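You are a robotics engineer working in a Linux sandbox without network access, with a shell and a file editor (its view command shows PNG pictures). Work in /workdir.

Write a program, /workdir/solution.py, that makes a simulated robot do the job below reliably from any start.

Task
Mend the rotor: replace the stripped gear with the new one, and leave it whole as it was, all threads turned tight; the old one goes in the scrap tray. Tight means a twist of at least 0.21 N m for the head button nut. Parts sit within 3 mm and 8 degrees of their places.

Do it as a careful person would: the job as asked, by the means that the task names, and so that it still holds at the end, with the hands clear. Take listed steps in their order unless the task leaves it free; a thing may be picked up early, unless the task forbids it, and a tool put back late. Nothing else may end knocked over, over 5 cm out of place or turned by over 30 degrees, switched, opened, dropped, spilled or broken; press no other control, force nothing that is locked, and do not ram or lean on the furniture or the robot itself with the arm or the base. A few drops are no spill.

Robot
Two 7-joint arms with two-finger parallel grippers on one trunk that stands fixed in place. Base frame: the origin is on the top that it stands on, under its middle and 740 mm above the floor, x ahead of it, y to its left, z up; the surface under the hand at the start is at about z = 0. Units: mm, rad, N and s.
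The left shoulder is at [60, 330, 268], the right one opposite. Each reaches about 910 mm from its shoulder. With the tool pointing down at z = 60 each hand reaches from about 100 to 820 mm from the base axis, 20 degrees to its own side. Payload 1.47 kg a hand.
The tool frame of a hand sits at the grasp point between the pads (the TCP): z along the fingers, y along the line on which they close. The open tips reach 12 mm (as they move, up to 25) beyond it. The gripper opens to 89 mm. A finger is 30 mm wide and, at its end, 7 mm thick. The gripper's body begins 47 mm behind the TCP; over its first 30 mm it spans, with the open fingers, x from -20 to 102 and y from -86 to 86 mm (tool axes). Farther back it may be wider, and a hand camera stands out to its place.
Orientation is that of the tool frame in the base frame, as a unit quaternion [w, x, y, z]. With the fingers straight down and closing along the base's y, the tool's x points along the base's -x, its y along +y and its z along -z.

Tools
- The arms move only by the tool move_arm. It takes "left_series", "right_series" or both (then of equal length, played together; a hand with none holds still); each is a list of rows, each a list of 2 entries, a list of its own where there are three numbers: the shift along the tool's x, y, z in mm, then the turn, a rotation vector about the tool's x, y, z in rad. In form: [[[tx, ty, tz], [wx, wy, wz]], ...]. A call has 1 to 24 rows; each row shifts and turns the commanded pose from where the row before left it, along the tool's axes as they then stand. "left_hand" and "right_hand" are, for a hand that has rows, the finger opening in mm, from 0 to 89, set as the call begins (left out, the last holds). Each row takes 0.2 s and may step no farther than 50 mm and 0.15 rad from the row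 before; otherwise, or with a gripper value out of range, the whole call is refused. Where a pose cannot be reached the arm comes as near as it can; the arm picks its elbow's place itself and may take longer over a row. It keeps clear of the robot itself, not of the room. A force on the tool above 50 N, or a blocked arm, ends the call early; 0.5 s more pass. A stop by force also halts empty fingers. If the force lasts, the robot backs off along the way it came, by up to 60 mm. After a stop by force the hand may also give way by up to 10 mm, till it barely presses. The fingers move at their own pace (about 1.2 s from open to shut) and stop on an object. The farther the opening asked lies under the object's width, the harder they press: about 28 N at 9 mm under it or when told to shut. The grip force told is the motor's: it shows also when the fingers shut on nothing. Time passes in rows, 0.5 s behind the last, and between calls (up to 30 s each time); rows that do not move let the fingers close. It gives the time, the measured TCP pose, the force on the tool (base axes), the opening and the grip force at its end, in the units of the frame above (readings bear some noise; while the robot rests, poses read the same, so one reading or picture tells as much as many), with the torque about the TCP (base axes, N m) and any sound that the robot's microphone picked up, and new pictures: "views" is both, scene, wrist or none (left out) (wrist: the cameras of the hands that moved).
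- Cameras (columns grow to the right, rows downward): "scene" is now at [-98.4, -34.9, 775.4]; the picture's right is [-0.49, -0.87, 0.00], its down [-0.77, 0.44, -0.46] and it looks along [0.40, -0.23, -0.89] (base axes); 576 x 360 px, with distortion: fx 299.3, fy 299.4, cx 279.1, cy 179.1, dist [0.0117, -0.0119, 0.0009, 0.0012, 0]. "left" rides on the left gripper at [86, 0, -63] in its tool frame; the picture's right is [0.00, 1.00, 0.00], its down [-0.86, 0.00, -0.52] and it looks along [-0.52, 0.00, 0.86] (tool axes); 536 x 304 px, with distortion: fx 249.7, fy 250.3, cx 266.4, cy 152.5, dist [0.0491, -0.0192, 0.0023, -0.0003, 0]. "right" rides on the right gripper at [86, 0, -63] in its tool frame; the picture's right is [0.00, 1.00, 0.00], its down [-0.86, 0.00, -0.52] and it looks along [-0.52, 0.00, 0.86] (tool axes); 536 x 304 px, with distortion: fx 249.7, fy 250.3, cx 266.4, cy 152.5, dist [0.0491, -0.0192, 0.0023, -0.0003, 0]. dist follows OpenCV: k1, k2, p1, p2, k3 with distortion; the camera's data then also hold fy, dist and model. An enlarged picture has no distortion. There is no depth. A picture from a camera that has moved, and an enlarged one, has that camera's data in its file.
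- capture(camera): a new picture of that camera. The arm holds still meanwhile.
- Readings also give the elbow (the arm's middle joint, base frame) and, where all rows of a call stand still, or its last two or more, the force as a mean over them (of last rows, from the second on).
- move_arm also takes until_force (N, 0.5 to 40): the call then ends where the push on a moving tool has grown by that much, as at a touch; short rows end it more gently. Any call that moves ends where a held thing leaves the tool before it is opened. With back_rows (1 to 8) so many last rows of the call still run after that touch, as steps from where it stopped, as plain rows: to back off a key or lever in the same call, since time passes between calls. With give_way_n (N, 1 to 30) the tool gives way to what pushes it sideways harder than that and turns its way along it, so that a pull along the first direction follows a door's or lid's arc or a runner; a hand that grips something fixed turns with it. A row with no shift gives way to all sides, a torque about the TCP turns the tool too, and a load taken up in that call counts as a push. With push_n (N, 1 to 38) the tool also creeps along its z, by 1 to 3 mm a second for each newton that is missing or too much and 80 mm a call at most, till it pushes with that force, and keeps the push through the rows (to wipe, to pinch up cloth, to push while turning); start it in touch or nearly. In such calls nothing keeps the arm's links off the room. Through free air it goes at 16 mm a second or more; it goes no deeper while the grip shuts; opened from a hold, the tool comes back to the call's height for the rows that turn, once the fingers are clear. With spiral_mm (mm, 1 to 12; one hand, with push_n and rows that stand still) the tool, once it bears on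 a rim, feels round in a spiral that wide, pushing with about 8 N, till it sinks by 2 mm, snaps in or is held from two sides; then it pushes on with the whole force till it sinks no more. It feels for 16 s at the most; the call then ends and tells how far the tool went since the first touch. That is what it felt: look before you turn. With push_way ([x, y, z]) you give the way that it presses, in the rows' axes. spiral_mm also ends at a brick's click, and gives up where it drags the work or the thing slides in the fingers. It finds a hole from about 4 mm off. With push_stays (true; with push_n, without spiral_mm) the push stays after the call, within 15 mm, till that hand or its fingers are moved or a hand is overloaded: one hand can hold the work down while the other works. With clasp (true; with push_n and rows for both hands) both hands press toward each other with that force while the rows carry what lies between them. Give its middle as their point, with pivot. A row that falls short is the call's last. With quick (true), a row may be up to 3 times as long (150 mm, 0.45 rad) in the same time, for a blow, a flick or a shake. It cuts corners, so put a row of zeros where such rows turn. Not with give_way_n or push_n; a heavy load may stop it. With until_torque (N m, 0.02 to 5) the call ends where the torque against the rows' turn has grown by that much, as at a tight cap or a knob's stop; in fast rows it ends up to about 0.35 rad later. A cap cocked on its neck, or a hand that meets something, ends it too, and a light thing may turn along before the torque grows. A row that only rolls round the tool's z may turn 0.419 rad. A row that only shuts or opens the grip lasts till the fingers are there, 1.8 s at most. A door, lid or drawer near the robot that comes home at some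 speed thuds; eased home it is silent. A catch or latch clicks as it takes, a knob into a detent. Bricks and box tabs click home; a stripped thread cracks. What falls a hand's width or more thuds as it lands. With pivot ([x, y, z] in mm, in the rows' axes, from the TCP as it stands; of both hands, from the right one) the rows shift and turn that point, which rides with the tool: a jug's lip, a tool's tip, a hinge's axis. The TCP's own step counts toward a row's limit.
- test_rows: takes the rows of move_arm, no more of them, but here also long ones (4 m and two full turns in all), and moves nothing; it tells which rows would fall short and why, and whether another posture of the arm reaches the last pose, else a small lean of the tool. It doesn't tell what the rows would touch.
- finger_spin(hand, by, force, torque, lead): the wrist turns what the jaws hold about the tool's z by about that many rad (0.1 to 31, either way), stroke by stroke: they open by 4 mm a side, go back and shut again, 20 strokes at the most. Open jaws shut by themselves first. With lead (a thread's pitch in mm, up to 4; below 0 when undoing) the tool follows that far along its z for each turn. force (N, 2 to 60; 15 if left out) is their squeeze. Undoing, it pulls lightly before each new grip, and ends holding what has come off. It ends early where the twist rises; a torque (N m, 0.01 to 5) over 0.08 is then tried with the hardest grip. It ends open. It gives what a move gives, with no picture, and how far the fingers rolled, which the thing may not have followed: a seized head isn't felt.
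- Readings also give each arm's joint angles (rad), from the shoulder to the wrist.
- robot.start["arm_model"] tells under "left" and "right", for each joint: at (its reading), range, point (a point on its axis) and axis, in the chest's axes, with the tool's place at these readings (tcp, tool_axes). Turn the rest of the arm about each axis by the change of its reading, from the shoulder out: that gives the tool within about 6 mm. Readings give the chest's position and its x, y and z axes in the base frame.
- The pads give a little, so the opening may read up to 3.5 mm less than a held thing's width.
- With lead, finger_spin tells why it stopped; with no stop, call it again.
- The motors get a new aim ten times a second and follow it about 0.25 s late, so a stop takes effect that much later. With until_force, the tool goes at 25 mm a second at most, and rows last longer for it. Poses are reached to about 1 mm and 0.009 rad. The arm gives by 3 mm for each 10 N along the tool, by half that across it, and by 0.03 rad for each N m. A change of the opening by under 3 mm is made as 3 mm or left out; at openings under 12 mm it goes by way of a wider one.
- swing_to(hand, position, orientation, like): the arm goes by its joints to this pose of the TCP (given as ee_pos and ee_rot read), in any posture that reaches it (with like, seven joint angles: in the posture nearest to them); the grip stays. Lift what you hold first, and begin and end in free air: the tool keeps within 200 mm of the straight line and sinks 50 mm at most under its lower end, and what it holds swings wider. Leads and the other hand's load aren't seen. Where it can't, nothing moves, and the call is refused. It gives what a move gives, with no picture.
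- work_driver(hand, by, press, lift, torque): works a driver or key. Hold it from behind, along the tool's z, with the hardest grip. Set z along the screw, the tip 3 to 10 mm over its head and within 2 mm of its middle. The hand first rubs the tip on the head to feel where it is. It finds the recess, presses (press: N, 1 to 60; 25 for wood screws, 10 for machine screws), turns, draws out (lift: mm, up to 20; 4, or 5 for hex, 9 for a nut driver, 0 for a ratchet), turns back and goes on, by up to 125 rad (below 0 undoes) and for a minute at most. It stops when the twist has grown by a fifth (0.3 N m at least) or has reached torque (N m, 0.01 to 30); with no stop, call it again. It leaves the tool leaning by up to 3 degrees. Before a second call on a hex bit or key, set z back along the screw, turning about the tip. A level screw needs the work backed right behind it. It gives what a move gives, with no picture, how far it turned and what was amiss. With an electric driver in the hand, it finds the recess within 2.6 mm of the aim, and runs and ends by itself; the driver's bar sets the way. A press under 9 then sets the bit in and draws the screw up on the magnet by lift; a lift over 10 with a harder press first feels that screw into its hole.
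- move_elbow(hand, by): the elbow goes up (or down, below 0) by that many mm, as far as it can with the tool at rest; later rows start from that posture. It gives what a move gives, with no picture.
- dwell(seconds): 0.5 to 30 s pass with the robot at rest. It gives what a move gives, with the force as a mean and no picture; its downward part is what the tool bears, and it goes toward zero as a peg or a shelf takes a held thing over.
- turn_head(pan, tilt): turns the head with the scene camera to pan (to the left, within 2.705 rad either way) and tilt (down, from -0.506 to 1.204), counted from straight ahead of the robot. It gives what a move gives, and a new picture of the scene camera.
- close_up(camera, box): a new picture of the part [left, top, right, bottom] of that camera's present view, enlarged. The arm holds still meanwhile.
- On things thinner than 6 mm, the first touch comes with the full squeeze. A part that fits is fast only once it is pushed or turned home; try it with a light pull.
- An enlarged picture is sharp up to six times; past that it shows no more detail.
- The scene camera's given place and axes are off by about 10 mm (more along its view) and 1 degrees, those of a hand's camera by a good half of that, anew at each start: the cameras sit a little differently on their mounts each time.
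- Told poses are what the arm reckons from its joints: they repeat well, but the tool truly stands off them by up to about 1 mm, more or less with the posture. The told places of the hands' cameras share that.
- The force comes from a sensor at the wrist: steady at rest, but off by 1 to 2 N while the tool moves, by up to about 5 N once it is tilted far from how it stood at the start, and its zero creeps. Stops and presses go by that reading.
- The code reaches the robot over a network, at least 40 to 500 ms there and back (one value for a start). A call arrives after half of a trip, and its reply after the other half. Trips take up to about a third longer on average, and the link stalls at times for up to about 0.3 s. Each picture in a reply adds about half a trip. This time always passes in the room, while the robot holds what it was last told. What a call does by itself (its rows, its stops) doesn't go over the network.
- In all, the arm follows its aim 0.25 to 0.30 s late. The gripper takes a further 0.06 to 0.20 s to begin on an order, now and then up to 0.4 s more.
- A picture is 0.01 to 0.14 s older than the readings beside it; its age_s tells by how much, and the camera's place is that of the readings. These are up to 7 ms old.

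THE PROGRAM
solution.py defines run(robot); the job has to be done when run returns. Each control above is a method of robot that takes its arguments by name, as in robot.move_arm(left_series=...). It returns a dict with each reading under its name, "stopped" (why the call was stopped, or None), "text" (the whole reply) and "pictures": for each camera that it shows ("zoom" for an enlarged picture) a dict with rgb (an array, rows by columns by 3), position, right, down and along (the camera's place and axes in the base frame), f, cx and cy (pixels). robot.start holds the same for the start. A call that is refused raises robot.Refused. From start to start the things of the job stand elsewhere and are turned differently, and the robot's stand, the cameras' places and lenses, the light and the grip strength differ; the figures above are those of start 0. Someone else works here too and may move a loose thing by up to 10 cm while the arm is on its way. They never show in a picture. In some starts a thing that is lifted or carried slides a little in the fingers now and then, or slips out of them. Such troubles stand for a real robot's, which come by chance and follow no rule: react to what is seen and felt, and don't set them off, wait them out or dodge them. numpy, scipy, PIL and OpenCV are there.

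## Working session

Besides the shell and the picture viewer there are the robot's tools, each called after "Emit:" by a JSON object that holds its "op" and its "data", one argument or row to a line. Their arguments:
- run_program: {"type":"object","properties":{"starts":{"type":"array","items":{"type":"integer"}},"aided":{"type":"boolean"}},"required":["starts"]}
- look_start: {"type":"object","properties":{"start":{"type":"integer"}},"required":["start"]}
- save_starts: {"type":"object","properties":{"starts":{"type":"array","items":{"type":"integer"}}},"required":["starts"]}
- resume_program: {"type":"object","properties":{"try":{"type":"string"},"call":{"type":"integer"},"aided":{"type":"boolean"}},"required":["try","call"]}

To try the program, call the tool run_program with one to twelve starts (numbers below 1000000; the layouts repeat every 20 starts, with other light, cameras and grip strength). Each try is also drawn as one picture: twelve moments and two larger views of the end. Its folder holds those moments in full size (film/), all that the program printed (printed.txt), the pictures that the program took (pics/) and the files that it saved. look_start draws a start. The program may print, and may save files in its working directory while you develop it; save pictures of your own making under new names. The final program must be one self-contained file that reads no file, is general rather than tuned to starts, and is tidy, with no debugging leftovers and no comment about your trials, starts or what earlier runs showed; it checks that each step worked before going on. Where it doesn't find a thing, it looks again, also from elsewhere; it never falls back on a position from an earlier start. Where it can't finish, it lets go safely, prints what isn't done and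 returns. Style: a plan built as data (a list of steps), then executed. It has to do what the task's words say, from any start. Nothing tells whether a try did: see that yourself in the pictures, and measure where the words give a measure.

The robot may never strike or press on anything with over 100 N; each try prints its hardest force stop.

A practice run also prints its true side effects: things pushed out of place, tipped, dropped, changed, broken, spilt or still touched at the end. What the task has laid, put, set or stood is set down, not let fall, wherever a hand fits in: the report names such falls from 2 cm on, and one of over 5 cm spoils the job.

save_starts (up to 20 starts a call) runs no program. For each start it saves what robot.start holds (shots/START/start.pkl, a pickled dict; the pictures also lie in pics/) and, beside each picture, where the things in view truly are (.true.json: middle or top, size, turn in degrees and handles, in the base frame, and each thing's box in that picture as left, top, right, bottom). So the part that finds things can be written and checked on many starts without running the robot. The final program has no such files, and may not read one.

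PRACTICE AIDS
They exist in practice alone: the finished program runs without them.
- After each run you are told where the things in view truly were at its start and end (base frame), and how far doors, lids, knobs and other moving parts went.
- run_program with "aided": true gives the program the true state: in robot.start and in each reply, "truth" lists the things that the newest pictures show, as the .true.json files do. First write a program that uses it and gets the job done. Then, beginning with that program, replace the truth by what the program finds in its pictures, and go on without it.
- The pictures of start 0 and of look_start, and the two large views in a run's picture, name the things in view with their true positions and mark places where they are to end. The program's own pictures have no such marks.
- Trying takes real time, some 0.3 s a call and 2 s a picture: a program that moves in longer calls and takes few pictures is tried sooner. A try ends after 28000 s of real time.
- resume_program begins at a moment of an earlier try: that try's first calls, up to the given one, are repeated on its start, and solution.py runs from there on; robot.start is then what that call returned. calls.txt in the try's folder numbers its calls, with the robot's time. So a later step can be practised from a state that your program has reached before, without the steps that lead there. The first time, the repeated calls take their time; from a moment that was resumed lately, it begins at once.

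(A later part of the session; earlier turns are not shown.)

Emit:
{"op": "resume_program", "data": {
  "try": "010_start3",
  "call": 258,
  "aided": true
}}

```text
start 3: the program ran to its end; ended at 565 s after 185 calls; force stops 0; side effects: rm hub is still touched; rm button is still touched; picture: runs/012_start3/film.png
truly, at the start (base frame, mm): mast stand middle [268.0, -181.0, 88.0], turned -75.0 degrees; tail drive gear middle [268.0, -181.0, 39.0], turned -75.0 degrees; new gear middle [154.0, 25.0, 20.0], turned 33.0 degrees; bearing bridge middle [280.0, -177.0, 96.0], turned -75.0 degrees; swashplate middle [279.0, -178.0, 105.0], turned -75.0 degrees; swash driver middle [268.0, -181.0, 124.0], turned -75.0 degrees; rotor hub middle [268.0, -181.0, 145.0], turned -75.0 degrees; head button nut middle [268.0, -181.0, 163.0], turned -75.0 degrees; stripped gear middle [268.0, -181.0, 54.0], turned -75.0 degrees; scrap top [320.0, -400.0, 13.0], turned -90.0 degrees; rotor leaflet middle [555.0, -123.0, 133.0], turned -91.0 degrees; grey kit board middle [290.0, -140.0, 11.0], turned -90.0 degrees; scrap tray middle [320.0, -400.0, 22.0], turned -90.0 degrees
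truly, at the end (base frame, mm): mast stand middle [268.0, -181.0, 88.0], turned -75.0 degrees; tail drive gear middle [268.0, -181.0, 39.0], turned -75.0 degrees; new gear middle [268.0, -181.0, 54.0], turned 36.0 degrees; bearing bridge middle [281.0, -177.0, 96.0], turned -75.0 degrees; swashplate middle [280.0, -178.0, 105.0], turned -74.0 degrees; swash driver middle [268.0, -181.0, 124.0], turned -75.0 degrees; rotor hub middle [268.0, -181.0, 145.0], turned -83.0 degrees; head button nut middle [268.0, -181.0, 166.0], turned 126.0 degrees; stripped gear middle [320.0, -400.0, 24.0], turned -75.0 degrees; scrap top [320.0, -400.0, 13.0], turned -90.0 degrees; grey kit board middle [290.0, -140.0, 11.0], turned -90.0 degrees; scrap tray middle [320.0, -400.0, 22.0], turned -90.0 degrees; rotor leaflet middle [555.0, -123.0, 133.0], turned -91.0 degrees
```

```bash
cd /workdir; grep -v '^STOP\|^stop\|^above' runs/012_start3/log.txt | sed 's/ M \[[^]]* \([-0-9.]*\) *\]/ Mz \1/; s/ e \[0. 0. 0.\]//; s/the commanded pose.*//' | cut -c1-150 | grep -v '^None\|TRUTH \[\]' | head -120
```

```text
picked stripped t 328.9 p [159.9  27.   47.4] e [ 0.4  0.5 -0.7] F [-0.4 -0.3 -0.4] Mz  gap 25.9
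desc foot 41.9 t 339.7 p [ 273.3 -179.3   81. ] F [ 0.1 -0.8 -0.2] Mz -0.02 gap 25.9
   TRUTH [('new gear', [268.0, -181.0, 54.0], 36.0, 0, [43.0, 65.0])]
picked collar t 353.0 p [254.8 101.6  39.9] e [-0.1 -0.9  0.1] F [-0.3 -0.4 -0.6] Mz  gap 20.7
desc foot 64.7 t 363.7 p [ 273.3 -179.4   95.5] F [-0.2 -0.5  0. ] Mz  gap 20.7
   TRUTH [('shaft collar', [268.0, -181.0, 72.0], -75.0, 0, [65.0, 78.0])]
picked bridge t 375.8 p [306.6 129.1  35.3] e [ 0.4  0.3 -0.3] F [ 0.2  0.4 -0.4] Mz 0.01 gap 30.0
desc foot 134.1 t 382.8 p [ 259.7 -146.8  160.7] F [-0.3  0.   0.4] Mz  gap 30.0
spiral t 392.6 p [ 258.7 -146.7  105.3] F [-0.2  0.3  1. ] Mz 0.02 gap 30.0
793] | the right tool went since the first touch: [-0.9, -0.1, -55.5]
   TRUTH [('bearing bridge', [280.0, -177.0, 96.0], -75.0, 0, [79.0, 113.0])]
picked swashp t 405.7 p [264.8 -39.5  39.8] e [0.4 0.7 0.3] F [ 0.   0.  -0.3] Mz 0.02 gap 44.0
desc foot 115.1 t 413.7 p [ 267.9 -180.9  145.6] F [ 0.7  0.  -1. ] Mz 0.01 gap 44.0
spiral t 420.9 p [ 268.3 -181.4  123.6] F [0.  1.  0.5] Mz 0.01 gap 44.0
363] | the right tool went since the first touch: [0.2, -0.6, 0.0] | stopped in row 4 (right hand): it sank and bears again, or is held from two sides
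   TRUTH [('swashplate', [280.0, -178.0, 105.0], -74.0, 0, [93.0, 117.0])]
picked driver t 433.8 p [335.8 -20.9  36.1] e [ 0.8  0.1 -0.4] F [ 0.3  0.3 -0.4] Mz 0.01 gap 30.7
desc foot 116.4 t 442.1 p [ 267.2 -181.3  143.9] F [0.6 0.1 0.2] Mz 0.01 gap 30.7
   TRUTH [('swash driver', [268.0, -181.0, 124.0], -75.0, 0, [117.0, 131.0])]
picked hub t 455.5 p [394.6 130.2  36.6] e [-0.4  0.2 -0.7] F [-0.1  0.  -0.4] Mz 0.01 gap 24.1
desc foot 134.3 t 463.6 p [ 267.9 -181.3  162.6] F [-0.5  0.   0.3] Mz 0.01 gap 24.1
   TRUTH [('rotor hub', [268.0, -181.0, 145.0], -75.0, 0, [135.0, 156.0])]
picked nut t 476.8 p [398.5 -29.9  37.9] e [-0.5 -0.6 -0.5] F [-0.3  0.  -0.3] Mz 0.01 gap 31.8
desc foot 159.0 t 482.5 p [ 268.  -180.9  188.4] F [0.1 0.4 0.3] Mz 0.02 gap 31.4
back turn t 484.0 p [ 267.9 -181.6  186. ] F [-0.4  1.  -0.9] Mz -0.17 gap 31.8
stroke t 486.0 p [ 267.4 -180.7  185.6] F [-3.9  1.2  2.7] Mz 0.04 gap 31.8
   TRUTH [('head button nut', [268.0, -181.0, 167.0], -65.0, 0, [159.0, 175.0])]
stroke t 493.8 p [ 267.9 -181.   183.9] F [-2.6 -2.3  4.6] Mz 0.05 gap 31.1
   TRUTH [('head button nut', [268.0, -181.0, 167.0], 158.0, 0, [159.0, 175.0])]
stroke t 501.3 p [ 268.  -181.1  182. ] F [-2.  -0.7  2.7] Mz 0.04 gap 31.4
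   TRUTH [('head button nut', [268.0, -181.0, 167.0], 20.0, 0, [159.0, 175.0])]
stroke t 508.9 p [ 267.9 -181.1  179.8] F [-0.8 -0.9  2.9] Mz 0.04 gap 31.4
   TRUTH [('head button nut', [268.0, -181.0, 167.0], -118.0, 0, [159.0, 175.0])]
stroke t 515.1 p [ 268.2 -180.8  179.6] F [-1.9 -0.7  2.6] Mz 0.01 gap 30.7
   TRUTH [('head button nut', [268.0, -181.0, 166.0], -145.0, 0, [158.0, 174.0])]
   TRUTH [('head button nut', [268.0, -181.0, 166.0], -145.0, 0, [158.0, 174.0])]
0 -103.0 [-1.3 -0.5  2.4] [-0.07 -0.01  0.04] 491]
1 -104.4 [-1.3 -0.6  2.1] [-0.04  0.    0.04] 491]
2 -105.4 [-1.4 -0.5  2. ] [-0.06 -0.03  0.04] 491]
3 -106.5 [-1.5 -0.8  2.4] [-0.03 -0.04  0.05] 491]
4 -107.4 [-1.2 -1.3  2.1] [0.04 0.01 0.04] 491]
5 -108.6 [-1.4 -0.5  2.4] [-0.04  0.    0.04] 665]
6 -110.0 [-1.5 -0.3  2.3] [-0.04  0.    0.05] 665]
7 -111.1 [-1.6 -0.3  2.3] [-0.05  0.    0.05] 665]
8 -112.4 [-1.4 -0.4  2.5] [-0.07 -0.01  0.04] 665]
9 -113.5 [-1.2 -0.6  2.1] [-0.09 -0.01  0.04] 665]
10 -114.5 [-1.2 -1.1  2.2] [-0.03 -0.03  0.04] 665]
11 -115.7 [-1.3 -1.   2.3] [-0.05 -0.04  0.04] 665]
12 -116.7 [-1.1 -0.9  2.3] [-0.03  0.04  0.05] 665]
13 -117.9 [-1.5 -0.2  2.2] [-0.07 -0.01  0.03] 84]
14 -119.2 [-1.3 -0.2  1.8] [-0.05  0.04  0.03] 84]
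15 -122.1 [-1.2 -0.6  2.4] [-0.04  0.02  0.04] 84]
16 -124.9 [-1.3 -1.   2.3] [-0.02 -0.03  0.05] 84]
17 -127.7 [-1.6 -0.5  2.5] [-0.04 -0.04  0.05] 84]
18 -130.5 [-1.5 -0.4  2.5] [-0.05  0.    0.04] 014]
19 -133.5 [-1.7 -0.5  2.4] [-0.04 -0.05  0.04] 014]
20 -136.3 [-1.4 -1.1  2.4] [-0.01 -0.01  0.04] 014]
21 -139.3 [-1.6 -0.9  2.1] [-0.02 -0.04  0.05] 189]
22 -141.9 [-1.7 -0.3  2.4] [-0.03 -0.01  0.05] 189]
23 -144.8 [-1.7 -0.6  2.3] [-0.04 -0.04  0.05] 89]
24 -147.8 [-1.5 -1.   2.5] [-0.06 -0.04  0.04] 89]
25 -150.6 [-1.9 -0.5  2.6] [-0.04 -0.02  0.06] 63]
26 -153.3 [-1.7 -0.4  2.4] [-0.05 -0.01  0.07] 63]
27 -156.5 [-2.  -0.9  2.6] [-0.05 -0.04  0.02] 363]
28 -159.0 [-1.2 -0.7  2.9] [-0.05  0.    0.08] 538]
29 -161.8 [-1.5 -0.6  3. ] [-0.07 -0.03  0.09] 538]
30 -164.9 [-1.7 -0.5  2.7] [-0.01  0.    0.09] 538]
31 -167.7 [-1.6 -0.8  3. ] [-0.03  0.    0.07] 538]
32 -170.5 [-1.5 -1.2  2.9] [-0.01 -0.02  0.04] 712]
33 -173.2 [-1.8 -0.7  3. ] [0.01 0.01 0.04] 712]
34 -176.0 [-1.7 -0.5  2.9] [-0.03  0.02  0.07] 712]
35 -178.9 [-1.2 -1.1  2.7] [-0.01  0.01  0.09] 887]
36 178.1 [-1.7 -0.3  2.7] [-0.07 -0.01  0.11] 887]
37 175.3 [-1.6 -0.3  2.6] [-0.06 -0.01  0.1 ] 887]
38 172.7 [-1.7 -0.6  2. ] [-0.06  0.    0.07] 887]
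39 169.6 [-1.  -0.2  2.7] [-0.07  0.    0.11] 061]
   TRUTH [('head button nut', [268.0, -181.0, 166.0], 126.0, 0, [158.0, 174.0])]
```

```bash
cd /workdir; ls; ls dev runs; cat dev/base.py; cat dev/exp.py
```

```text
dev
pics
runs
shots
solution.py
start0
dev:
base.py
e1.py
e2.py
e3.py
e4.py
e5.py
exp.py
fixstart.py
mont.py
picio.py
st4.py

runs:
002_start1
003_start4
004_start4
005_start4
006_start4
007_start4
008_start4
009_start0
009_start1
009_start10
009_start12
009_start13
009_start17
009_start18
009_start3
010_start3
011_start3
012_start3
import numpy as np, cv2, pickle
from scipy.spatial.transform import Rotation as Rot
from PIL import Image

def q2R(q): return Rot.from_quat([q[1],q[2],q[3],q[0]]).as_matrix()
def R2q(R):
    q=Rot.from_matrix(R).as_quat(); return [q[3],q[0],q[1],q[2]]
def down(psi,tilt=0.0):
    c,s=np.cos(psi),np.sin(psi)
    return np.array([[-c,-s,0],[-s,c,0],[0,0,-1.]])@Rot.from_rotvec([0,tilt,0]).as_matrix()
class Arm:
    def __init__(s,robot,hand):
        s.r=robot; s.h=hand; s.take(robot.start); s.sync()
    def take(s,rep):
        s.rep=rep; s.p=np.array(rep[s.h+'_ee_pos'],float); s.R=q2R(rep[s.h+'_ee_rot'])
        s.F=np.array(rep[s.h+'_contact_force']); s.M=np.array(rep[s.h+'_moment']); s.gap=rep[s.h+'_finger_gap']; s.gf=rep[s.h+'_grasp_force']; s.q=rep[s.h+'_joint angles']
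        return rep
    def sync(s): s.cp=s.p.copy(); s.cR=s.R.copy()
    def rows(s,p,R,step=45,astep=0.14):
        p=np.array(p,float); d=p-s.cp; w=Rot.from_matrix(s.cR.T@R).as_rotvec()
        n=int(max(1,np.ceil(np.linalg.norm(d)/step),np.ceil(np.linalg.norm(w)/astep)))
        out=[];Rc=s.cR.copy()
        for i in range(n):
            out.append([list(map(float,Rc.T@d/n)),list(map(float,w/n))]); Rc=Rc@Rot.from_rotvec(w/n).as_matrix()
        return out
    def go(s,p,R=None,step=45,grip=None,still=0,**kw):
        R=s.cR if R is None else R
        rows=s.rows(p,R,step)+[[[0,0,0],[0,0,0]]]*still
        for i in range(0,len(rows),24):
            a={s.h+'_series':rows[i:i+24]}
            if grip is not None: a[s.h+'_hand']=grip
            rep=s.take(s.r.move_arm(**a,**kw))
            if rep['stopped']:
                print('STOP',rep['stopped']); s.sync(); s.log('stop'); return rep
        s.cp=np.array(p,float); s.cR=R.copy()
        return rep
    def grip(s,g,n=1):
        return s.take(s.r.move_arm(**{s.h+'_series':[[[0,0,0],[0,0,0]]]*n,s.h+'_hand':g}))
    def log(s,t=''):
        print(t,s.h,'t',s.rep['time'],'p',s.p.round(1),'err',(s.p-s.cp).round(1),'rot',np.degrees(Rot.from_matrix(s.R@s.cR.T).as_rotvec()).round(2),'F',s.F,'M',s.M,'gap',s.gap,s.gf,'q',s.q)
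def proj(pic,P):
    d=np.array(P,float)-pic['position']
    return np.array([pic['cx']+pic['f']*(d@pic['right'])/(d@pic['along']),pic['cy']+pic.get('fy',pic['f'])*(d@pic['down'])/(d@pic['along'])])
def zoom(robot,cam,pic,P,k):
    u,v=proj(pic,P); h,w=pic['rgb'].shape[:2]
    a,b=w/k/2,h/k/2
    u=np.clip(u,a,w-a); v=np.clip(v,b,h-b)
    return robot.close_up(camera=cam,box=[float(u-a),float(v-b),float(u+a),float(v+b)])
def truth(rep,name):
    for t in rep['truth']['things'] if isinstance(rep['truth'],dict) else rep['truth']:
        if t['name']==name: return t
def lookpose(P,psi,dist,elev):
    # pose of TCP so that camera looks at P from distance dist, azimuth psi, elevation elev
    R=down(psi,0.0)
    al=np.array([np.cos(psi)*np.cos(elev),np.sin(psi)*np.cos(elev),-np.sin(elev)])
    t=np.arctan2(0.856,0.517)-elev
    R=down(psi,-t)
    cam=np.array(P)-al*dist
    return cam-R@np.array([86,0,-63.]),R
def tr(rep,*names):
    ts=rep['truth']['things'] if isinstance(rep['truth'],dict) else rep['truth']
    print('   TRUTH',[(t['name'],t.get('centre'),t['yaw'],t.get('tilt'),t.get('foot_top_z')) for t in ts if any(n in t['name'] for n in names)])
def short(rep):
    return ' | '.join(l for l in rep['text'].split('\n') if not l.startswith(('left_','right_','chest','head pan','time')))
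TIPS=lambda g: np.interp(g,[0,21,30,44,60,89],[24.8,25.4,25.1,24,21.4,12.6])
def Rz(a): return Rot.from_rotvec([0,0,a]).as_matrix()
class Kin:
    def __init__(s,start,hand):
        m=start['arm_model'][hand]; s.at=np.array(m['at']); s.lim=np.array(m['range']); s.pt=np.array(m['point'])+start['chest position']; s.ax=np.array(m['axis']); s.ax/=np.linalg.norm(s.ax,axis=1)[:,None]
        s.tcp=np.array(m['tcp'])+start['chest position']; s.R0=np.array(m['tool_axes']).T
    def fk(s,q):
        R=np.eye(3);t=np.zeros(3);P=[];A=[]
        for i in range(7):
            P.append(R@s.pt[i]+t);A.append(R@s.ax[i])
            r=Rot.from_rotvec(s.ax[i]*(q[i]-s.at[i])).as_matrix()
            t=t+R@(s.pt[i]-r@s.pt[i]); R=R@r
        return R@s.tcp+t,R@s.R0,np.array(P),np.array(A)
    def ik(s,p,R,q3=0.0):
        az=np.arctan2(p[1]-s.pt[0][1],p[0]-s.pt[0][0]); sg=s.ax[0][2]
        q=np.array([az*sg,-0.4,q3,2.2,0,1.3,0.])
        idx=[0,1,3,4,5,6]
        for it in range(60):
            pp,RR,P,A=s.fk(q); e=np.r_[(p-pp)/300,Rot.from_matrix(R@RR.T).as_rotvec()]
            J=np.vstack([np.cross(A,pp-P).T/300,A.T])[:,idx]
            d=np.linalg.solve(J.T@J+1e-3*np.eye(6),J.T@e); q[idx]+=d*min(1,0.4/max(abs(d).max(),1e-9))
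        q[6]=(q[6]+np.pi)%(2*np.pi)-np.pi
        return q,np.linalg.norm(e)
import builtins
LOG=open('log.txt','w')
def print(*a):
    builtins.print(*a,file=LOG); LOG.flush()
def _log(s,t=''):
    print(t,'t',s.rep['time'],'p',s.p.round(1),'e',(s.p-s.cp).round(1),'F',s.F,'M',s.M,'gap',s.gap)
Arm.log=_log
T32=-np.radians(32)
#        X  ztip foot dpsi tilt w x0 open
G={'nut':(0,159.5,155,-np.pi/2,0,32,0,46),'hub':(0,138,135,0,0,24,0,40),'driver':(0,119.5,117,0,0,31,0,46),'swashp':(0,99.5,93,-np.pi/2,0,44,0,56),'bridge':(-35,80.5,79,0,0,30,0,46),'collar':(0,69.5,65,-np.pi/2,T32,21,9,36),'stripped':(0,56,43,-np.pi/2,T32,28,9,42)}
def pose(name,xy,yw,z=None):
    X,ztip,foot,dpsi,tilt,w,x0,op=G[name]
    if z is not None: ztip=ztip-foot+z
    R=down(yw+dpsi,tilt); c=np.array([xy[0],xy[1],ztip])+Rz(yw)@[X,0,0]
    return c-R@[x0,0,TIPS(w)],R
def shot(robot,P,k,tag=''):
    pic=robot.capture(camera='right')['pictures']['right']
    r=zoom(robot,'right',pic,P,k)
    r2=dict(r['pictures']['zoom']); r2['rep']={k:v for k,v in r.items() if k not in('pictures','text')}
    pickle.dump(r2,open('s_%s.pkl'%tag,'wb'))
    return r
PARK={'nut':[400,-30],'hub':[395,130],'driver':[335,-20],'swashp':[265,-40],'bridge':[315,95],'collar':[250,100],'stripped':[320,-400]}
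```

```bash
cd /workdir; cat dev/e5.py; cat dev/picio.py; cat dev/mont.py; head -c 600 dev/st4.py; ls runs/012_start3; tail -30 runs/012_start3/calls.txt
```

```text
def run(robot):
    st=pickle.loads(ST)
    A=Arm(robot,'right'); K=Kin(st,'right')
    m=np.array([267.7,-181,0.]); yaw=np.radians(-75)
    def swing(p,R):
        q,e=K.ik(np.array(p,float),R,0.2)
        A.take(robot.swing_to(hand='right',position=list(map(float,p)),orientation=R2q(R),like=list(q))); A.sync(); A.go(p,R)
    def pick(name,xy):
        X,ztip,foot,dpsi,tilt,w,x0,op=G[name]
        p,R=pose(name,xy,yaw,9); swing([p[0],p[1],240],R); A.grip(op); A.go(p+[0,0,50]); shot(robot,list(xy)+[20],{'hub':1.2,'bridge':1.2,'stripped':1.3}.get(name,3),name+'_re')
        A.sync(); A.go(p+[0,0,20],R); A.go(p,step=10); A.grip(w-10); A.log('picked '+name)
        A.go([p[0],p[1],240])
    def spiral(mm,n,rows=4):
        R=A.cR; rep=A.take(robot.move_arm(right_series=[[[0,0,0],[0,0,0]]]*rows,push_n=n,spiral_mm=mm,push_way=list(map(float,A.cR.T@[0,0,-1.])))); A.sync(); A.log('spiral'); print(short(rep)[60:])
    for name,xy in (('stripped',[154,25]),('collar',[249.3,101]),('bridge',[315.3,95]),('swashp',[264.4,-40.2]),('driver',[335,-21]),('hub',[395,130]),('nut',[399,-29.3])):
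        pick(name,xy); foot=G[name][2]
        p,R=pose(name,m,yaw,172); A.go([p[0],p[1],240],R); A.sync(); A.go(p,R); zo=p[2]-172
        if name=='stripped': shot(robot,[m[0],m[1],178],1,'new_held')
        for i in range(6):
            rep=A.go([A.cp[0],A.cp[1],zo+foot-3],until_force=4); A.log('desc foot %.1f'%(A.p[2]-zo))
            if A.p[2]-zo<foot+1 or (name=='nut' and A.p[2]-zo<162): break
            spiral(4 if A.p[2]-zo>150 else 2,4)
            if A.p[2]-zo<foot+1 or (name=='nut' and A.p[2]-zo<162): break
        if name=='nut': break
        A.grip(G[name][7]); A.go([A.cp[0],A.cp[1],240]); r=shot(robot,[m[0],m[1],foot+10],1.5,name+'_back'); tr(r,'new gear' if name=='stripped' else name)
    az=np.arctan2(m[1]+330,m[0]-60); psi1=az+np.pi+1.2
    xy=A.p[:2].copy(); z=A.p[2]
    psi=yaw-np.pi/2+2*np.pi
    def roll(a,dz=0,step=0.4,**kw):
        n=int(np.ceil(abs(a)/step)); rep=A.take(robot.move_arm(right_series=[[[0,0,dz/n],[0,0,a/n]]]*n,**kw)); A.sync(); return rep
    roll(psi-psi1,push_n=3); A.log('back turn')
    for i in range(22):
        rep=roll(2.4,push_n=3,until_torque=0.12); A.log('stroke'); print(rep['stopped'],A.q); tr(rep,'nut')
        if rep['stopped']: break
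        A.grip(40); roll(-2.4); A.go([xy[0],xy[1],A.p[2]],down(psi1)); A.grip(20)
    r=shot(robot,[m[0],m[1],165],2,'tight'); tr(r,'nut')
    for i in range(40):
        rep=A.take(robot.move_arm(right_series=[[[0,0,0],[0,0,0.02 if i<15 else 0.05]]]+[[[0,0,0],[0,0,0]]]*2)); print(i,round(np.degrees(np.arctan2(-A.R[1,0],-A.R[0,0])),1),A.F,A.M,short(rep)[60:])
    r=shot(robot,[m[0],m[1],165],2,'tight2'); tr(r,'nut')
import json,numpy as np
from PIL import Image
def load(f):
    f=f.replace('.png','').replace('.json','')
    d=json.load(open(f+'.json')); 
    for k in ('position','right','down','along','dist'):
        if k in d: d[k]=np.array(d[k],float)
    d['rgb']=np.array(Image.open(f+'.png').convert('RGB')); return d
def ray(p,u,v):
    return p['along']+p['right']*(u-p['cx'])/p['f']+p['down']*(v-p['cy'])/p.get('fy',p['f'])
import sys,glob,numpy as np
from PIL import Image,ImageDraw
out,cols=sys.argv[1],int(sys.argv[2]); fs=sys.argv[3:]
ims=[Image.open(f).convert('RGB') for f in fs]
w=max(i.width for i in ims); h=max(i.height for i in ims)
M=Image.new('RGB',(w*cols,h*((len(ims)+cols-1)//cols)))
for k,(i,f) in enumerate(zip(ims,fs)):
    ImageDraw.Draw(i).text((2,2),f.split('/')[-1],fill=(255,255,0))
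    M.paste(i,(w*(k%cols),h*(k//cols)))
M.save(out)
ST=b'\x80\x04\x95\xed\x06\x00\x00\x00\x00\x00\x00}\x94(\x8c\tarm_model\x94}\x94(\x8c\x04left\x94}\x94(\x8c\x02at\x94]\x94(G?\xe9\x0b$ p\xb8\xd0G\xbf\xab\x9c\xb6\x84\x8b\xeb[G?\xc7\xa8\x82j\xa8\xebFG?\xfagB\x99\xd8\x83\xbaG?\x84\xb9\xcbhH\xbe\xb6G?\xf8\xbaS\xb8\xe4\xb8|G\xc0\x01g-\xa1"\xfa\xd7e\x8c\x05range\x94]\x94(]\x94(G\xc0\x08oD\x91)\x88\x90G@\x08oD\x91)\x88\x90e]\x94(G\xc0\x002V\xff\xc1\x15\xdfG@\x00y\xd5\xe4\xa3\x83\'e]\x94(G\xc0\x08oD\x91)\x88\x90G@\x08oD\x91)\x88\x90e]\x94(G\xbf\xaa\xce\xee\x0f<\xb3\xe5G@\tE\xbc\x01\xa3n/e]\x94(G\xc0\x08oD\x91)\x88\x90G@\x08oD\x91)\x88\x90e]\x94(G\xbf\calls.txt
film
film.png
log.txt
pics
printed.txt
s_bridge_back.pkl
s_bridge_re.pkl
s_collar_back.pkl
s_collar_re.pkl
s_driver_back.pkl
s_driver_re.pkl
s_hub_back.pkl
s_hub_re.pkl
s_new_held.pkl
s_nut_re.pkl
s_stripped_back.pkl
s_stripped_re.pkl
s_swashp_back.pkl
s_swashp_re.pkl
s_tight.pkl
s_tight2.pkl
solution.py
414 531.4 s move_arm
415 532.6 s move_arm
416 533.9 s move_arm
417 535.1 s move_arm
418 536.3 s move_arm
419 537.5 s move_arm
420 538.8 s move_arm
421 540.0 s move_arm
422 541.2 s move_arm
423 542.5 s move_arm
424 543.7 s move_arm
425 544.9 s move_arm
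426 546.1 s move_arm
427 547.4 s move_arm
428 548.6 s move_arm
429 549.8 s move_arm
430 551.1 s move_arm
431 552.3 s move_arm
432 553.5 s move_arm
433 554.7 s move_arm
434 556.0 s move_arm
435 557.2 s move_arm
436 558.4 s move_arm
437 559.6 s move_arm
438 560.9 s move_arm
439 562.1 s move_arm
440 563.3 s move_arm
441 564.5 s move_arm
442 564.6 s capture
443 564.7 s close_up
```

```bash
cd /workdir; cat runs/012_start3/log.txt | cut -c1-220; cat runs/012_start3/printed.txt | head -40; sed -n 255,400p runs/012_start3/calls.txt | awk '{printf "%s %s %s; ", $1,$2,$4}'
```

```text
picked stripped t 328.9 p [159.9  27.   47.4] e [ 0.4  0.5 -0.7] F [-0.4 -0.3 -0.4] M [0.04 0.01 0.  ] gap 25.9
STOP stopped in row 3 (right hand): the force on the tool changed by as much as was asked; the commanded pose now lies on the row's line, as far along as the tool got
stop t 339.7 p [ 273.3 -179.3   81. ] e [0. 0. 0.] F [ 0.1 -0.8 -0.2] M [ 0.04  0.05 -0.02] gap 25.9
desc foot 41.9 t 339.7 p [ 273.3 -179.3   81. ] e [0. 0. 0.] F [ 0.1 -0.8 -0.2] M [ 0.04  0.05 -0.02] gap 25.9
   TRUTH [('new gear', [268.0, -181.0, 54.0], 36.0, 0, [43.0, 65.0])]
picked collar t 353.0 p [254.8 101.6  39.9] e [-0.1 -0.9  0.1] F [-0.3 -0.4 -0.6] M [0.01 0.01 0.  ] gap 20.7
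STOP stopped in row 3 (right hand): the force on the tool changed by as much as was asked; the commanded pose now lies on the row's line, as far along as the tool got
stop t 363.7 p [ 273.3 -179.4   95.5] e [0. 0. 0.] F [-0.2 -0.5  0. ] M [0.03 0.04 0.  ] gap 20.7
desc foot 64.7 t 363.7 p [ 273.3 -179.4   95.5] e [0. 0. 0.] F [-0.2 -0.5  0. ] M [0.03 0.04 0.  ] gap 20.7
   TRUTH [('shaft collar', [268.0, -181.0, 72.0], -75.0, 0, [65.0, 78.0])]
picked bridge t 375.8 p [306.6 129.1  35.3] e [ 0.4  0.3 -0.3] F [ 0.2  0.4 -0.4] M [-0.02  0.04  0.01] gap 30.0
STOP stopped in row 2 (right hand): the force on the tool changed by as much as was asked; the commanded pose now lies on the row's line, as far along as the tool got
stop t 382.8 p [ 259.7 -146.8  160.7] e [0. 0. 0.] F [-0.3  0.   0.4] M [-0.09  0.02  0.  ] gap 30.0
desc foot 134.1 t 382.8 p [ 259.7 -146.8  160.7] e [0. 0. 0.] F [-0.3  0.   0.4] M [-0.09  0.02  0.  ] gap 30.0
spiral t 392.6 p [ 258.7 -146.7  105.3] e [0. 0. 0.] F [-0.2  0.3  1. ] M [0.05 0.05 0.02] gap 30.0
793] | the right tool went since the first touch: [-0.9, -0.1, -55.5]
   TRUTH [('bearing bridge', [280.0, -177.0, 96.0], -75.0, 0, [79.0, 113.0])]
picked swashp t 405.7 p [264.8 -39.5  39.8] e [0.4 0.7 0.3] F [ 0.   0.  -0.3] M [-0.03  0.03  0.02] gap 44.0
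STOP stopped in row 2 (right hand): the force on the tool changed by as much as was asked; the commanded pose now lies on the row's line, as far along as the tool got
stop t 413.7 p [ 267.9 -180.9  145.6] e [0. 0. 0.] F [ 0.7  0.  -1. ] M [-0.05  0.04  0.01] gap 44.0
desc foot 115.1 t 413.7 p [ 267.9 -180.9  145.6] e [0. 0. 0.] F [ 0.7  0.  -1. ] M [-0.05  0.04  0.01] gap 44.0
spiral t 420.9 p [ 268.3 -181.4  123.6] e [0. 0. 0.] F [0.  1.  0.5] M [0.   0.03 0.01] gap 44.0
363] | the right tool went since the first touch: [0.2, -0.6, 0.0] | stopped in row 4 (right hand): it sank and bears again, or is held from two sides; the commanded pose is now the measured one
   TRUTH [('swashplate', [280.0, -178.0, 105.0], -74.0, 0, [93.0, 117.0])]
picked driver t 433.8 p [335.8 -20.9  36.1] e [ 0.8  0.1 -0.4] F [ 0.3  0.3 -0.4] M [-0.04  0.04  0.01] gap 30.7
STOP stopped in row 2 (right hand): the force on the tool changed by as much as was asked; the commanded pose now lies on the row's line, as far along as the tool got
stop t 442.1 p [ 267.2 -181.3  143.9] e [0. 0. 0.] F [0.6 0.1 0.2] M [0.01 0.04 0.01] gap 30.7
desc foot 116.4 t 442.1 p [ 267.2 -181.3  143.9] e [0. 0. 0.] F [0.6 0.1 0.2] M [0.01 0.04 0.01] gap 30.7
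   TRUTH [('swash driver', [268.0, -181.0, 124.0], -75.0, 0, [117.0, 131.0])]
picked hub t 455.5 p [394.6 130.2  36.6] e [-0.4  0.2 -0.7] F [-0.1  0.  -0.4] M [-0.01 -0.04  0.01] gap 24.1
STOP stopped in row 1 (right hand): the force on the tool changed by as much as was asked; the commanded pose now lies on the row's line, as far along as the tool got
stop t 463.6 p [ 267.9 -181.3  162.6] e [0. 0. 0.] F [-0.5  0.   0.3] M [-0.05 -0.01  0.01] gap 24.1
desc foot 134.3 t 463.6 p [ 267.9 -181.3  162.6] e [0. 0. 0.] F [-0.5  0.   0.3] M [-0.05 -0.01  0.01] gap 24.1
   TRUTH [('rotor hub', [268.0, -181.0, 145.0], -75.0, 0, [135.0, 156.0])]
picked nut t 476.8 p [398.5 -29.9  37.9] e [-0.5 -0.6 -0.5] F [-0.3  0.  -0.3] M [-0.02 -0.05  0.01] gap 31.8
STOP stopped in row 1 (right hand): the force on the tool changed by as much as was asked; the commanded pose now lies on the row's line, as far along as the tool got
stop t 482.5 p [ 268.  -180.9  188.4] e [0. 0. 0.] F [0.1 0.4 0.3] M [-0.03 -0.02  0.02] gap 31.4
desc foot 159.0 t 482.5 p [ 268.  -180.9  188.4] e [0. 0. 0.] F [0.1 0.4 0.3] M [-0.03 -0.02  0.02] gap 31.4
back turn t 484.0 p [ 267.9 -181.6  186. ] e [0. 0. 0.] F [-0.4  1.  -0.9] M [ 0.   -0.01 -0.17] gap 31.8
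stroke t 486.0 p [ 267.4 -180.7  185.6] e [0. 0. 0.] F [-3.9  1.2  2.7] M [0.05 0.12 0.04] gap 31.8
None [0.283, -0.784, 0.316, 2.782, 0.244, 1.129, 0.984]
   TRUTH [('head button nut', [268.0, -181.0, 167.0], -65.0, 0, [159.0, 175.0])]
stroke t 493.8 p [ 267.9 -181.   183.9] e [0. 0. 0.] F [-2.6 -2.3  4.6] M [-0.04  0.06  0.05] gap 31.1
None [0.255, -0.785, 0.342, 2.784, 0.265, 1.129, 0.979]
   TRUTH [('head button nut', [268.0, -181.0, 167.0], 158.0, 0, [159.0, 175.0])]
stroke t 501.3 p [ 268.  -181.1  182. ] e [0. 0. 0.] F [-2.  -0.7  2.7] M [0.01 0.05 0.04] gap 31.4
None [0.239, -0.789, 0.36, 2.787, 0.279, 1.126, 0.962]
   TRUTH [('head button nut', [268.0, -181.0, 167.0], 20.0, 0, [159.0, 175.0])]
stroke t 508.9 p [ 267.9 -181.1  179.8] e [0. 0. 0.] F [-0.8 -0.9  2.9] M [-0.06 -0.01  0.04] gap 31.4
None [0.225, -0.785, 0.372, 2.789, 0.29, 1.122, 0.951]
   TRUTH [('head button nut', [268.0, -181.0, 167.0], -118.0, 0, [159.0, 175.0])]
stroke t 515.1 p [ 268.2 -180.8  179.6] e [0. 0. 0.] F [-1.9 -0.7  2.6] M [-0.07 -0.02  0.01] gap 30.7
stopped in row 3 (right hand): the torque grew by the amount asked; the commanded pose is now the measured one [0.653, -0.737, -0.033, 2.8, -0.019, 1.08, -0.724]
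   TRUTH [('head button nut', [268.0, -181.0, 166.0], -145.0, 0, [158.0, 174.0])]
   TRUTH [('head button nut', [268.0, -181.0, 166.0], -145.0, 0, [158.0, 174.0])]
0 -103.0 [-1.3 -0.5  2.4] [-0.07 -0.01  0.04] 491]
1 -104.4 [-1.3 -0.6  2.1] [-0.04  0.    0.04] 491]
2 -105.4 [-1.4 -0.5  2. ] [-0.06 -0.03  0.04] 491]
3 -106.5 [-1.5 -0.8  2.4] [-0.03 -0.04  0.05] 491]
4 -107.4 [-1.2 -1.3  2.1] [0.04 0.01 0.04] 491]
5 -108.6 [-1.4 -0.5  2.4] [-0.04  0.    0.04] 665]
6 -110.0 [-1.5 -0.3  2.3] [-0.04  0.    0.05] 665]
7 -111.1 [-1.6 -0.3  2.3] [-0.05  0.    0.05] 665]
8 -112.4 [-1.4 -0.4  2.5] [-0.07 -0.01  0.04] 665]
9 -113.5 [-1.2 -0.6  2.1] [-0.09 -0.01  0.04] 665]
10 -114.5 [-1.2 -1.1  2.2] [-0.03 -0.03  0.04] 665]
11 -115.7 [-1.3 -1.   2.3] [-0.05 -0.04  0.04] 665]
12 -116.7 [-1.1 -0.9  2.3] [-0.03  0.04  0.05] 665]
13 -117.9 [-1.5 -0.2  2.2] [-0.07 -0.01  0.03] 84]
14 -119.2 [-1.3 -0.2  1.8] [-0.05  0.04  0.03] 84]
15 -122.1 [-1.2 -0.6  2.4] [-0.04  0.02  0.04] 84]
16 -124.9 [-1.3 -1.   2.3] [-0.02 -0.03  0.05] 84]
17 -127.7 [-1.6 -0.5  2.5] [-0.04 -0.04  0.05] 84]
18 -130.5 [-1.5 -0.4  2.5] [-0.05  0.    0.04] 014]
19 -133.5 [-1.7 -0.5  2.4] [-0.04 -0.05  0.04] 014]
20 -136.3 [-1.4 -1.1  2.4] [-0.01 -0.01  0.04] 014]
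21 -139.3 [-1.6 -0.9  2.1] [-0.02 -0.04  0.05] 189]
22 -141.9 [-1.7 -0.3  2.4] [-0.03 -0.01  0.05] 189]
23 -144.8 [-1.7 -0.6  2.3] [-0.04 -0.04  0.05] 89]
24 -147.8 [-1.5 -1.   2.5] [-0.06 -0.04  0.04] 89]
25 -150.6 [-1.9 -0.5  2.6] [-0.04 -0.02  0.06] 63]
26 -153.3 [-1.7 -0.4  2.4] [-0.05 -0.01  0.07] 63]
27 -156.5 [-2.  -0.9  2.6] [-0.05 -0.04  0.02] 363]
28 -159.0 [-1.2 -0.7  2.9] [-0.05  0.    0.08] 538]
29 -161.8 [-1.5 -0.6  3. ] [-0.07 -0.03  0.09] 538]
30 -164.9 [-1.7 -0.5  2.7] [-0.01  0.    0.09] 538]
31 -167.7 [-1.6 -0.8  3. ] [-0.03  0.    0.07] 538]
32 -170.5 [-1.5 -1.2  2.9] [-0.01 -0.02  0.04] 712]
33 -173.2 [-1.8 -0.7  3. ] [0.01 0.01 0.04] 712]
34 -176.0 [-1.7 -0.5  2.9] [-0.03  0.02  0.07] 712]
35 -178.9 [-1.2 -1.1  2.7] [-0.01  0.01  0.09] 887]
36 178.1 [-1.7 -0.3  2.7] [-0.07 -0.01  0.11] 887]
37 175.3 [-1.6 -0.3  2.6] [-0.06 -0.01  0.1 ] 887]
38 172.7 [-1.7 -0.6  2. ] [-0.06  0.    0.07] 887]
39 169.6 [-1.  -0.2  2.7] [-0.07  0.    0.11] 061]
   TRUTH [('head button nut', [268.0, -181.0, 166.0], 126.0, 0, [158.0, 174.0])]
255 318.9 swing_to; 256 319.7 move_arm; 257 319.9 capture; 258 320.0 close_up; 259 321.7 swing_to; 260 322.6 move_arm; 261 323.4 move_arm; 262 324.8 move_arm; 263 324.9 capture; 264 325.0 close_up; 265 325.9 move_arm; 266 326.9 move_arm; 267 328.9 move_arm; 268 330.5 move_arm; 269 332.4 move_arm; 270 333.2 move_arm; 271 333.3 capture; 272 333.4 close_up; 273 339.7 move_arm; 274 341.1 move_arm; 275 342.6 move_arm; 276 342.6 capture; 277 342.8 close_up; 278 345.2 swing_to; 279 346.8 move_arm; 280 348.1 move_arm; 281 349.5 move_arm; 282 349.6 capture; 283 349.7 close_up; 284 350.6 move_arm; 285 351.6 move_arm; 286 353.0 move_arm; 287 354.8 move_arm; 288 357.6 move_arm; 289 358.4 move_arm; 290 363.7 move_arm; 291 365.0 move_arm; 292 366.4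 move_arm; 293 366.5 capture; 294 366.6 close_up; 295 368.5 swing_to; 296 369.3 move_arm; 297 370.6 move_arm; 298 372.1 move_arm; 299 372.2 capture; 300 372.4 close_up; 301 373.3 move_arm; 302 374.4 move_arm; 303 375.8 move_arm; 304 377.4 move_arm; 305 379.4 move_arm; 306 380.3 move_arm; 307 382.8 move_arm; 308 392.6 move_arm; 309 393.9 move_arm; 310 395.1 move_arm; 311 395.2 capture; 312 395.3 close_up; 313 398.9 swing_to; 314 399.7 move_arm; 315 400.7 move_arm; 316 402.1 move_arm; 317 402.2 capture; 318 402.4 close_up; 319 403.2 move_arm; 320 404.2 move_arm; 321 405.7 move_arm; 322 407.4 move_arm; 323 409.7 move_arm; 324 410.5 move_arm; 325 413.7 move_arm; 326 420.9 move_arm; 327 422.1 move_arm; 328 423.4 move_arm; 329 423.4 capture; 330 423.6 close_up; 331 426.8 swing_to; 332 427.6 move_arm; 333 428.9 move_arm; 334 430.3 move_arm; 335 430.4 capture; 336 430.5 close_up; 337 431.4 move_arm; 338 432.4 move_arm; 339 433.8 move_arm; 340 435.6 move_arm; 341 437.8 move_arm; 342 438.8 move_arm; 343 442.1 move_arm; 344 443.3 move_arm; 345 444.6 move_arm; 346 444.6 capture; 347 444.8 close_up; 348 447.7 swing_to; 349 448.7 move_arm; 350 450.5 move_arm; 351 451.9 move_arm; 352 452.0 capture; 353 452.2 close_up; 354 453.1 move_arm; 355 454.1 move_arm; 356 455.5 move_arm; 357 457.3 move_arm; 358 460.3 move_arm; 359 461.1 move_arm; 360 463.6 move_arm; 361 465.6 move_arm; 362 466.8 move_arm; 363 466.9 capture; 364 467.0 close_up; 365 469.8 swing_to; 366 470.6 move_arm; 367 471.6 move_arm; 368 473.2 move_arm; 369 473.3 capture; 370 473.4 close_up; 371 474.3 move_arm; 372 475.3 move_arm; 373 476.8 move_arm; 374 478.4 move_arm; 375 480.2 move_arm; 376 481.0 move_arm; 377 482.5 move_arm; 378 484.0 move_arm; 379 486.0 move_arm; 380 487.7 move_arm; 381 489.5 move_arm; 382 490.3 move_arm;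 383 491.8 move_arm; 384 493.8 move_arm; 385 495.4 move_arm; 386 497.2 move_arm; 387 498.1 move_arm; 388 499.3 move_arm; 389 501.3 move_arm; 390 502.5 move_arm; 391 504.5 move_arm; 392 505.5 move_arm; 393 506.9 move_arm; 394 508.9 move_arm; 395 509.9 move_arm; 396 511.7 move_arm; 397 512.6 move_arm; 398 514.0 move_arm; 399 515.1 move_arm; 400 515.2 capture; 
```

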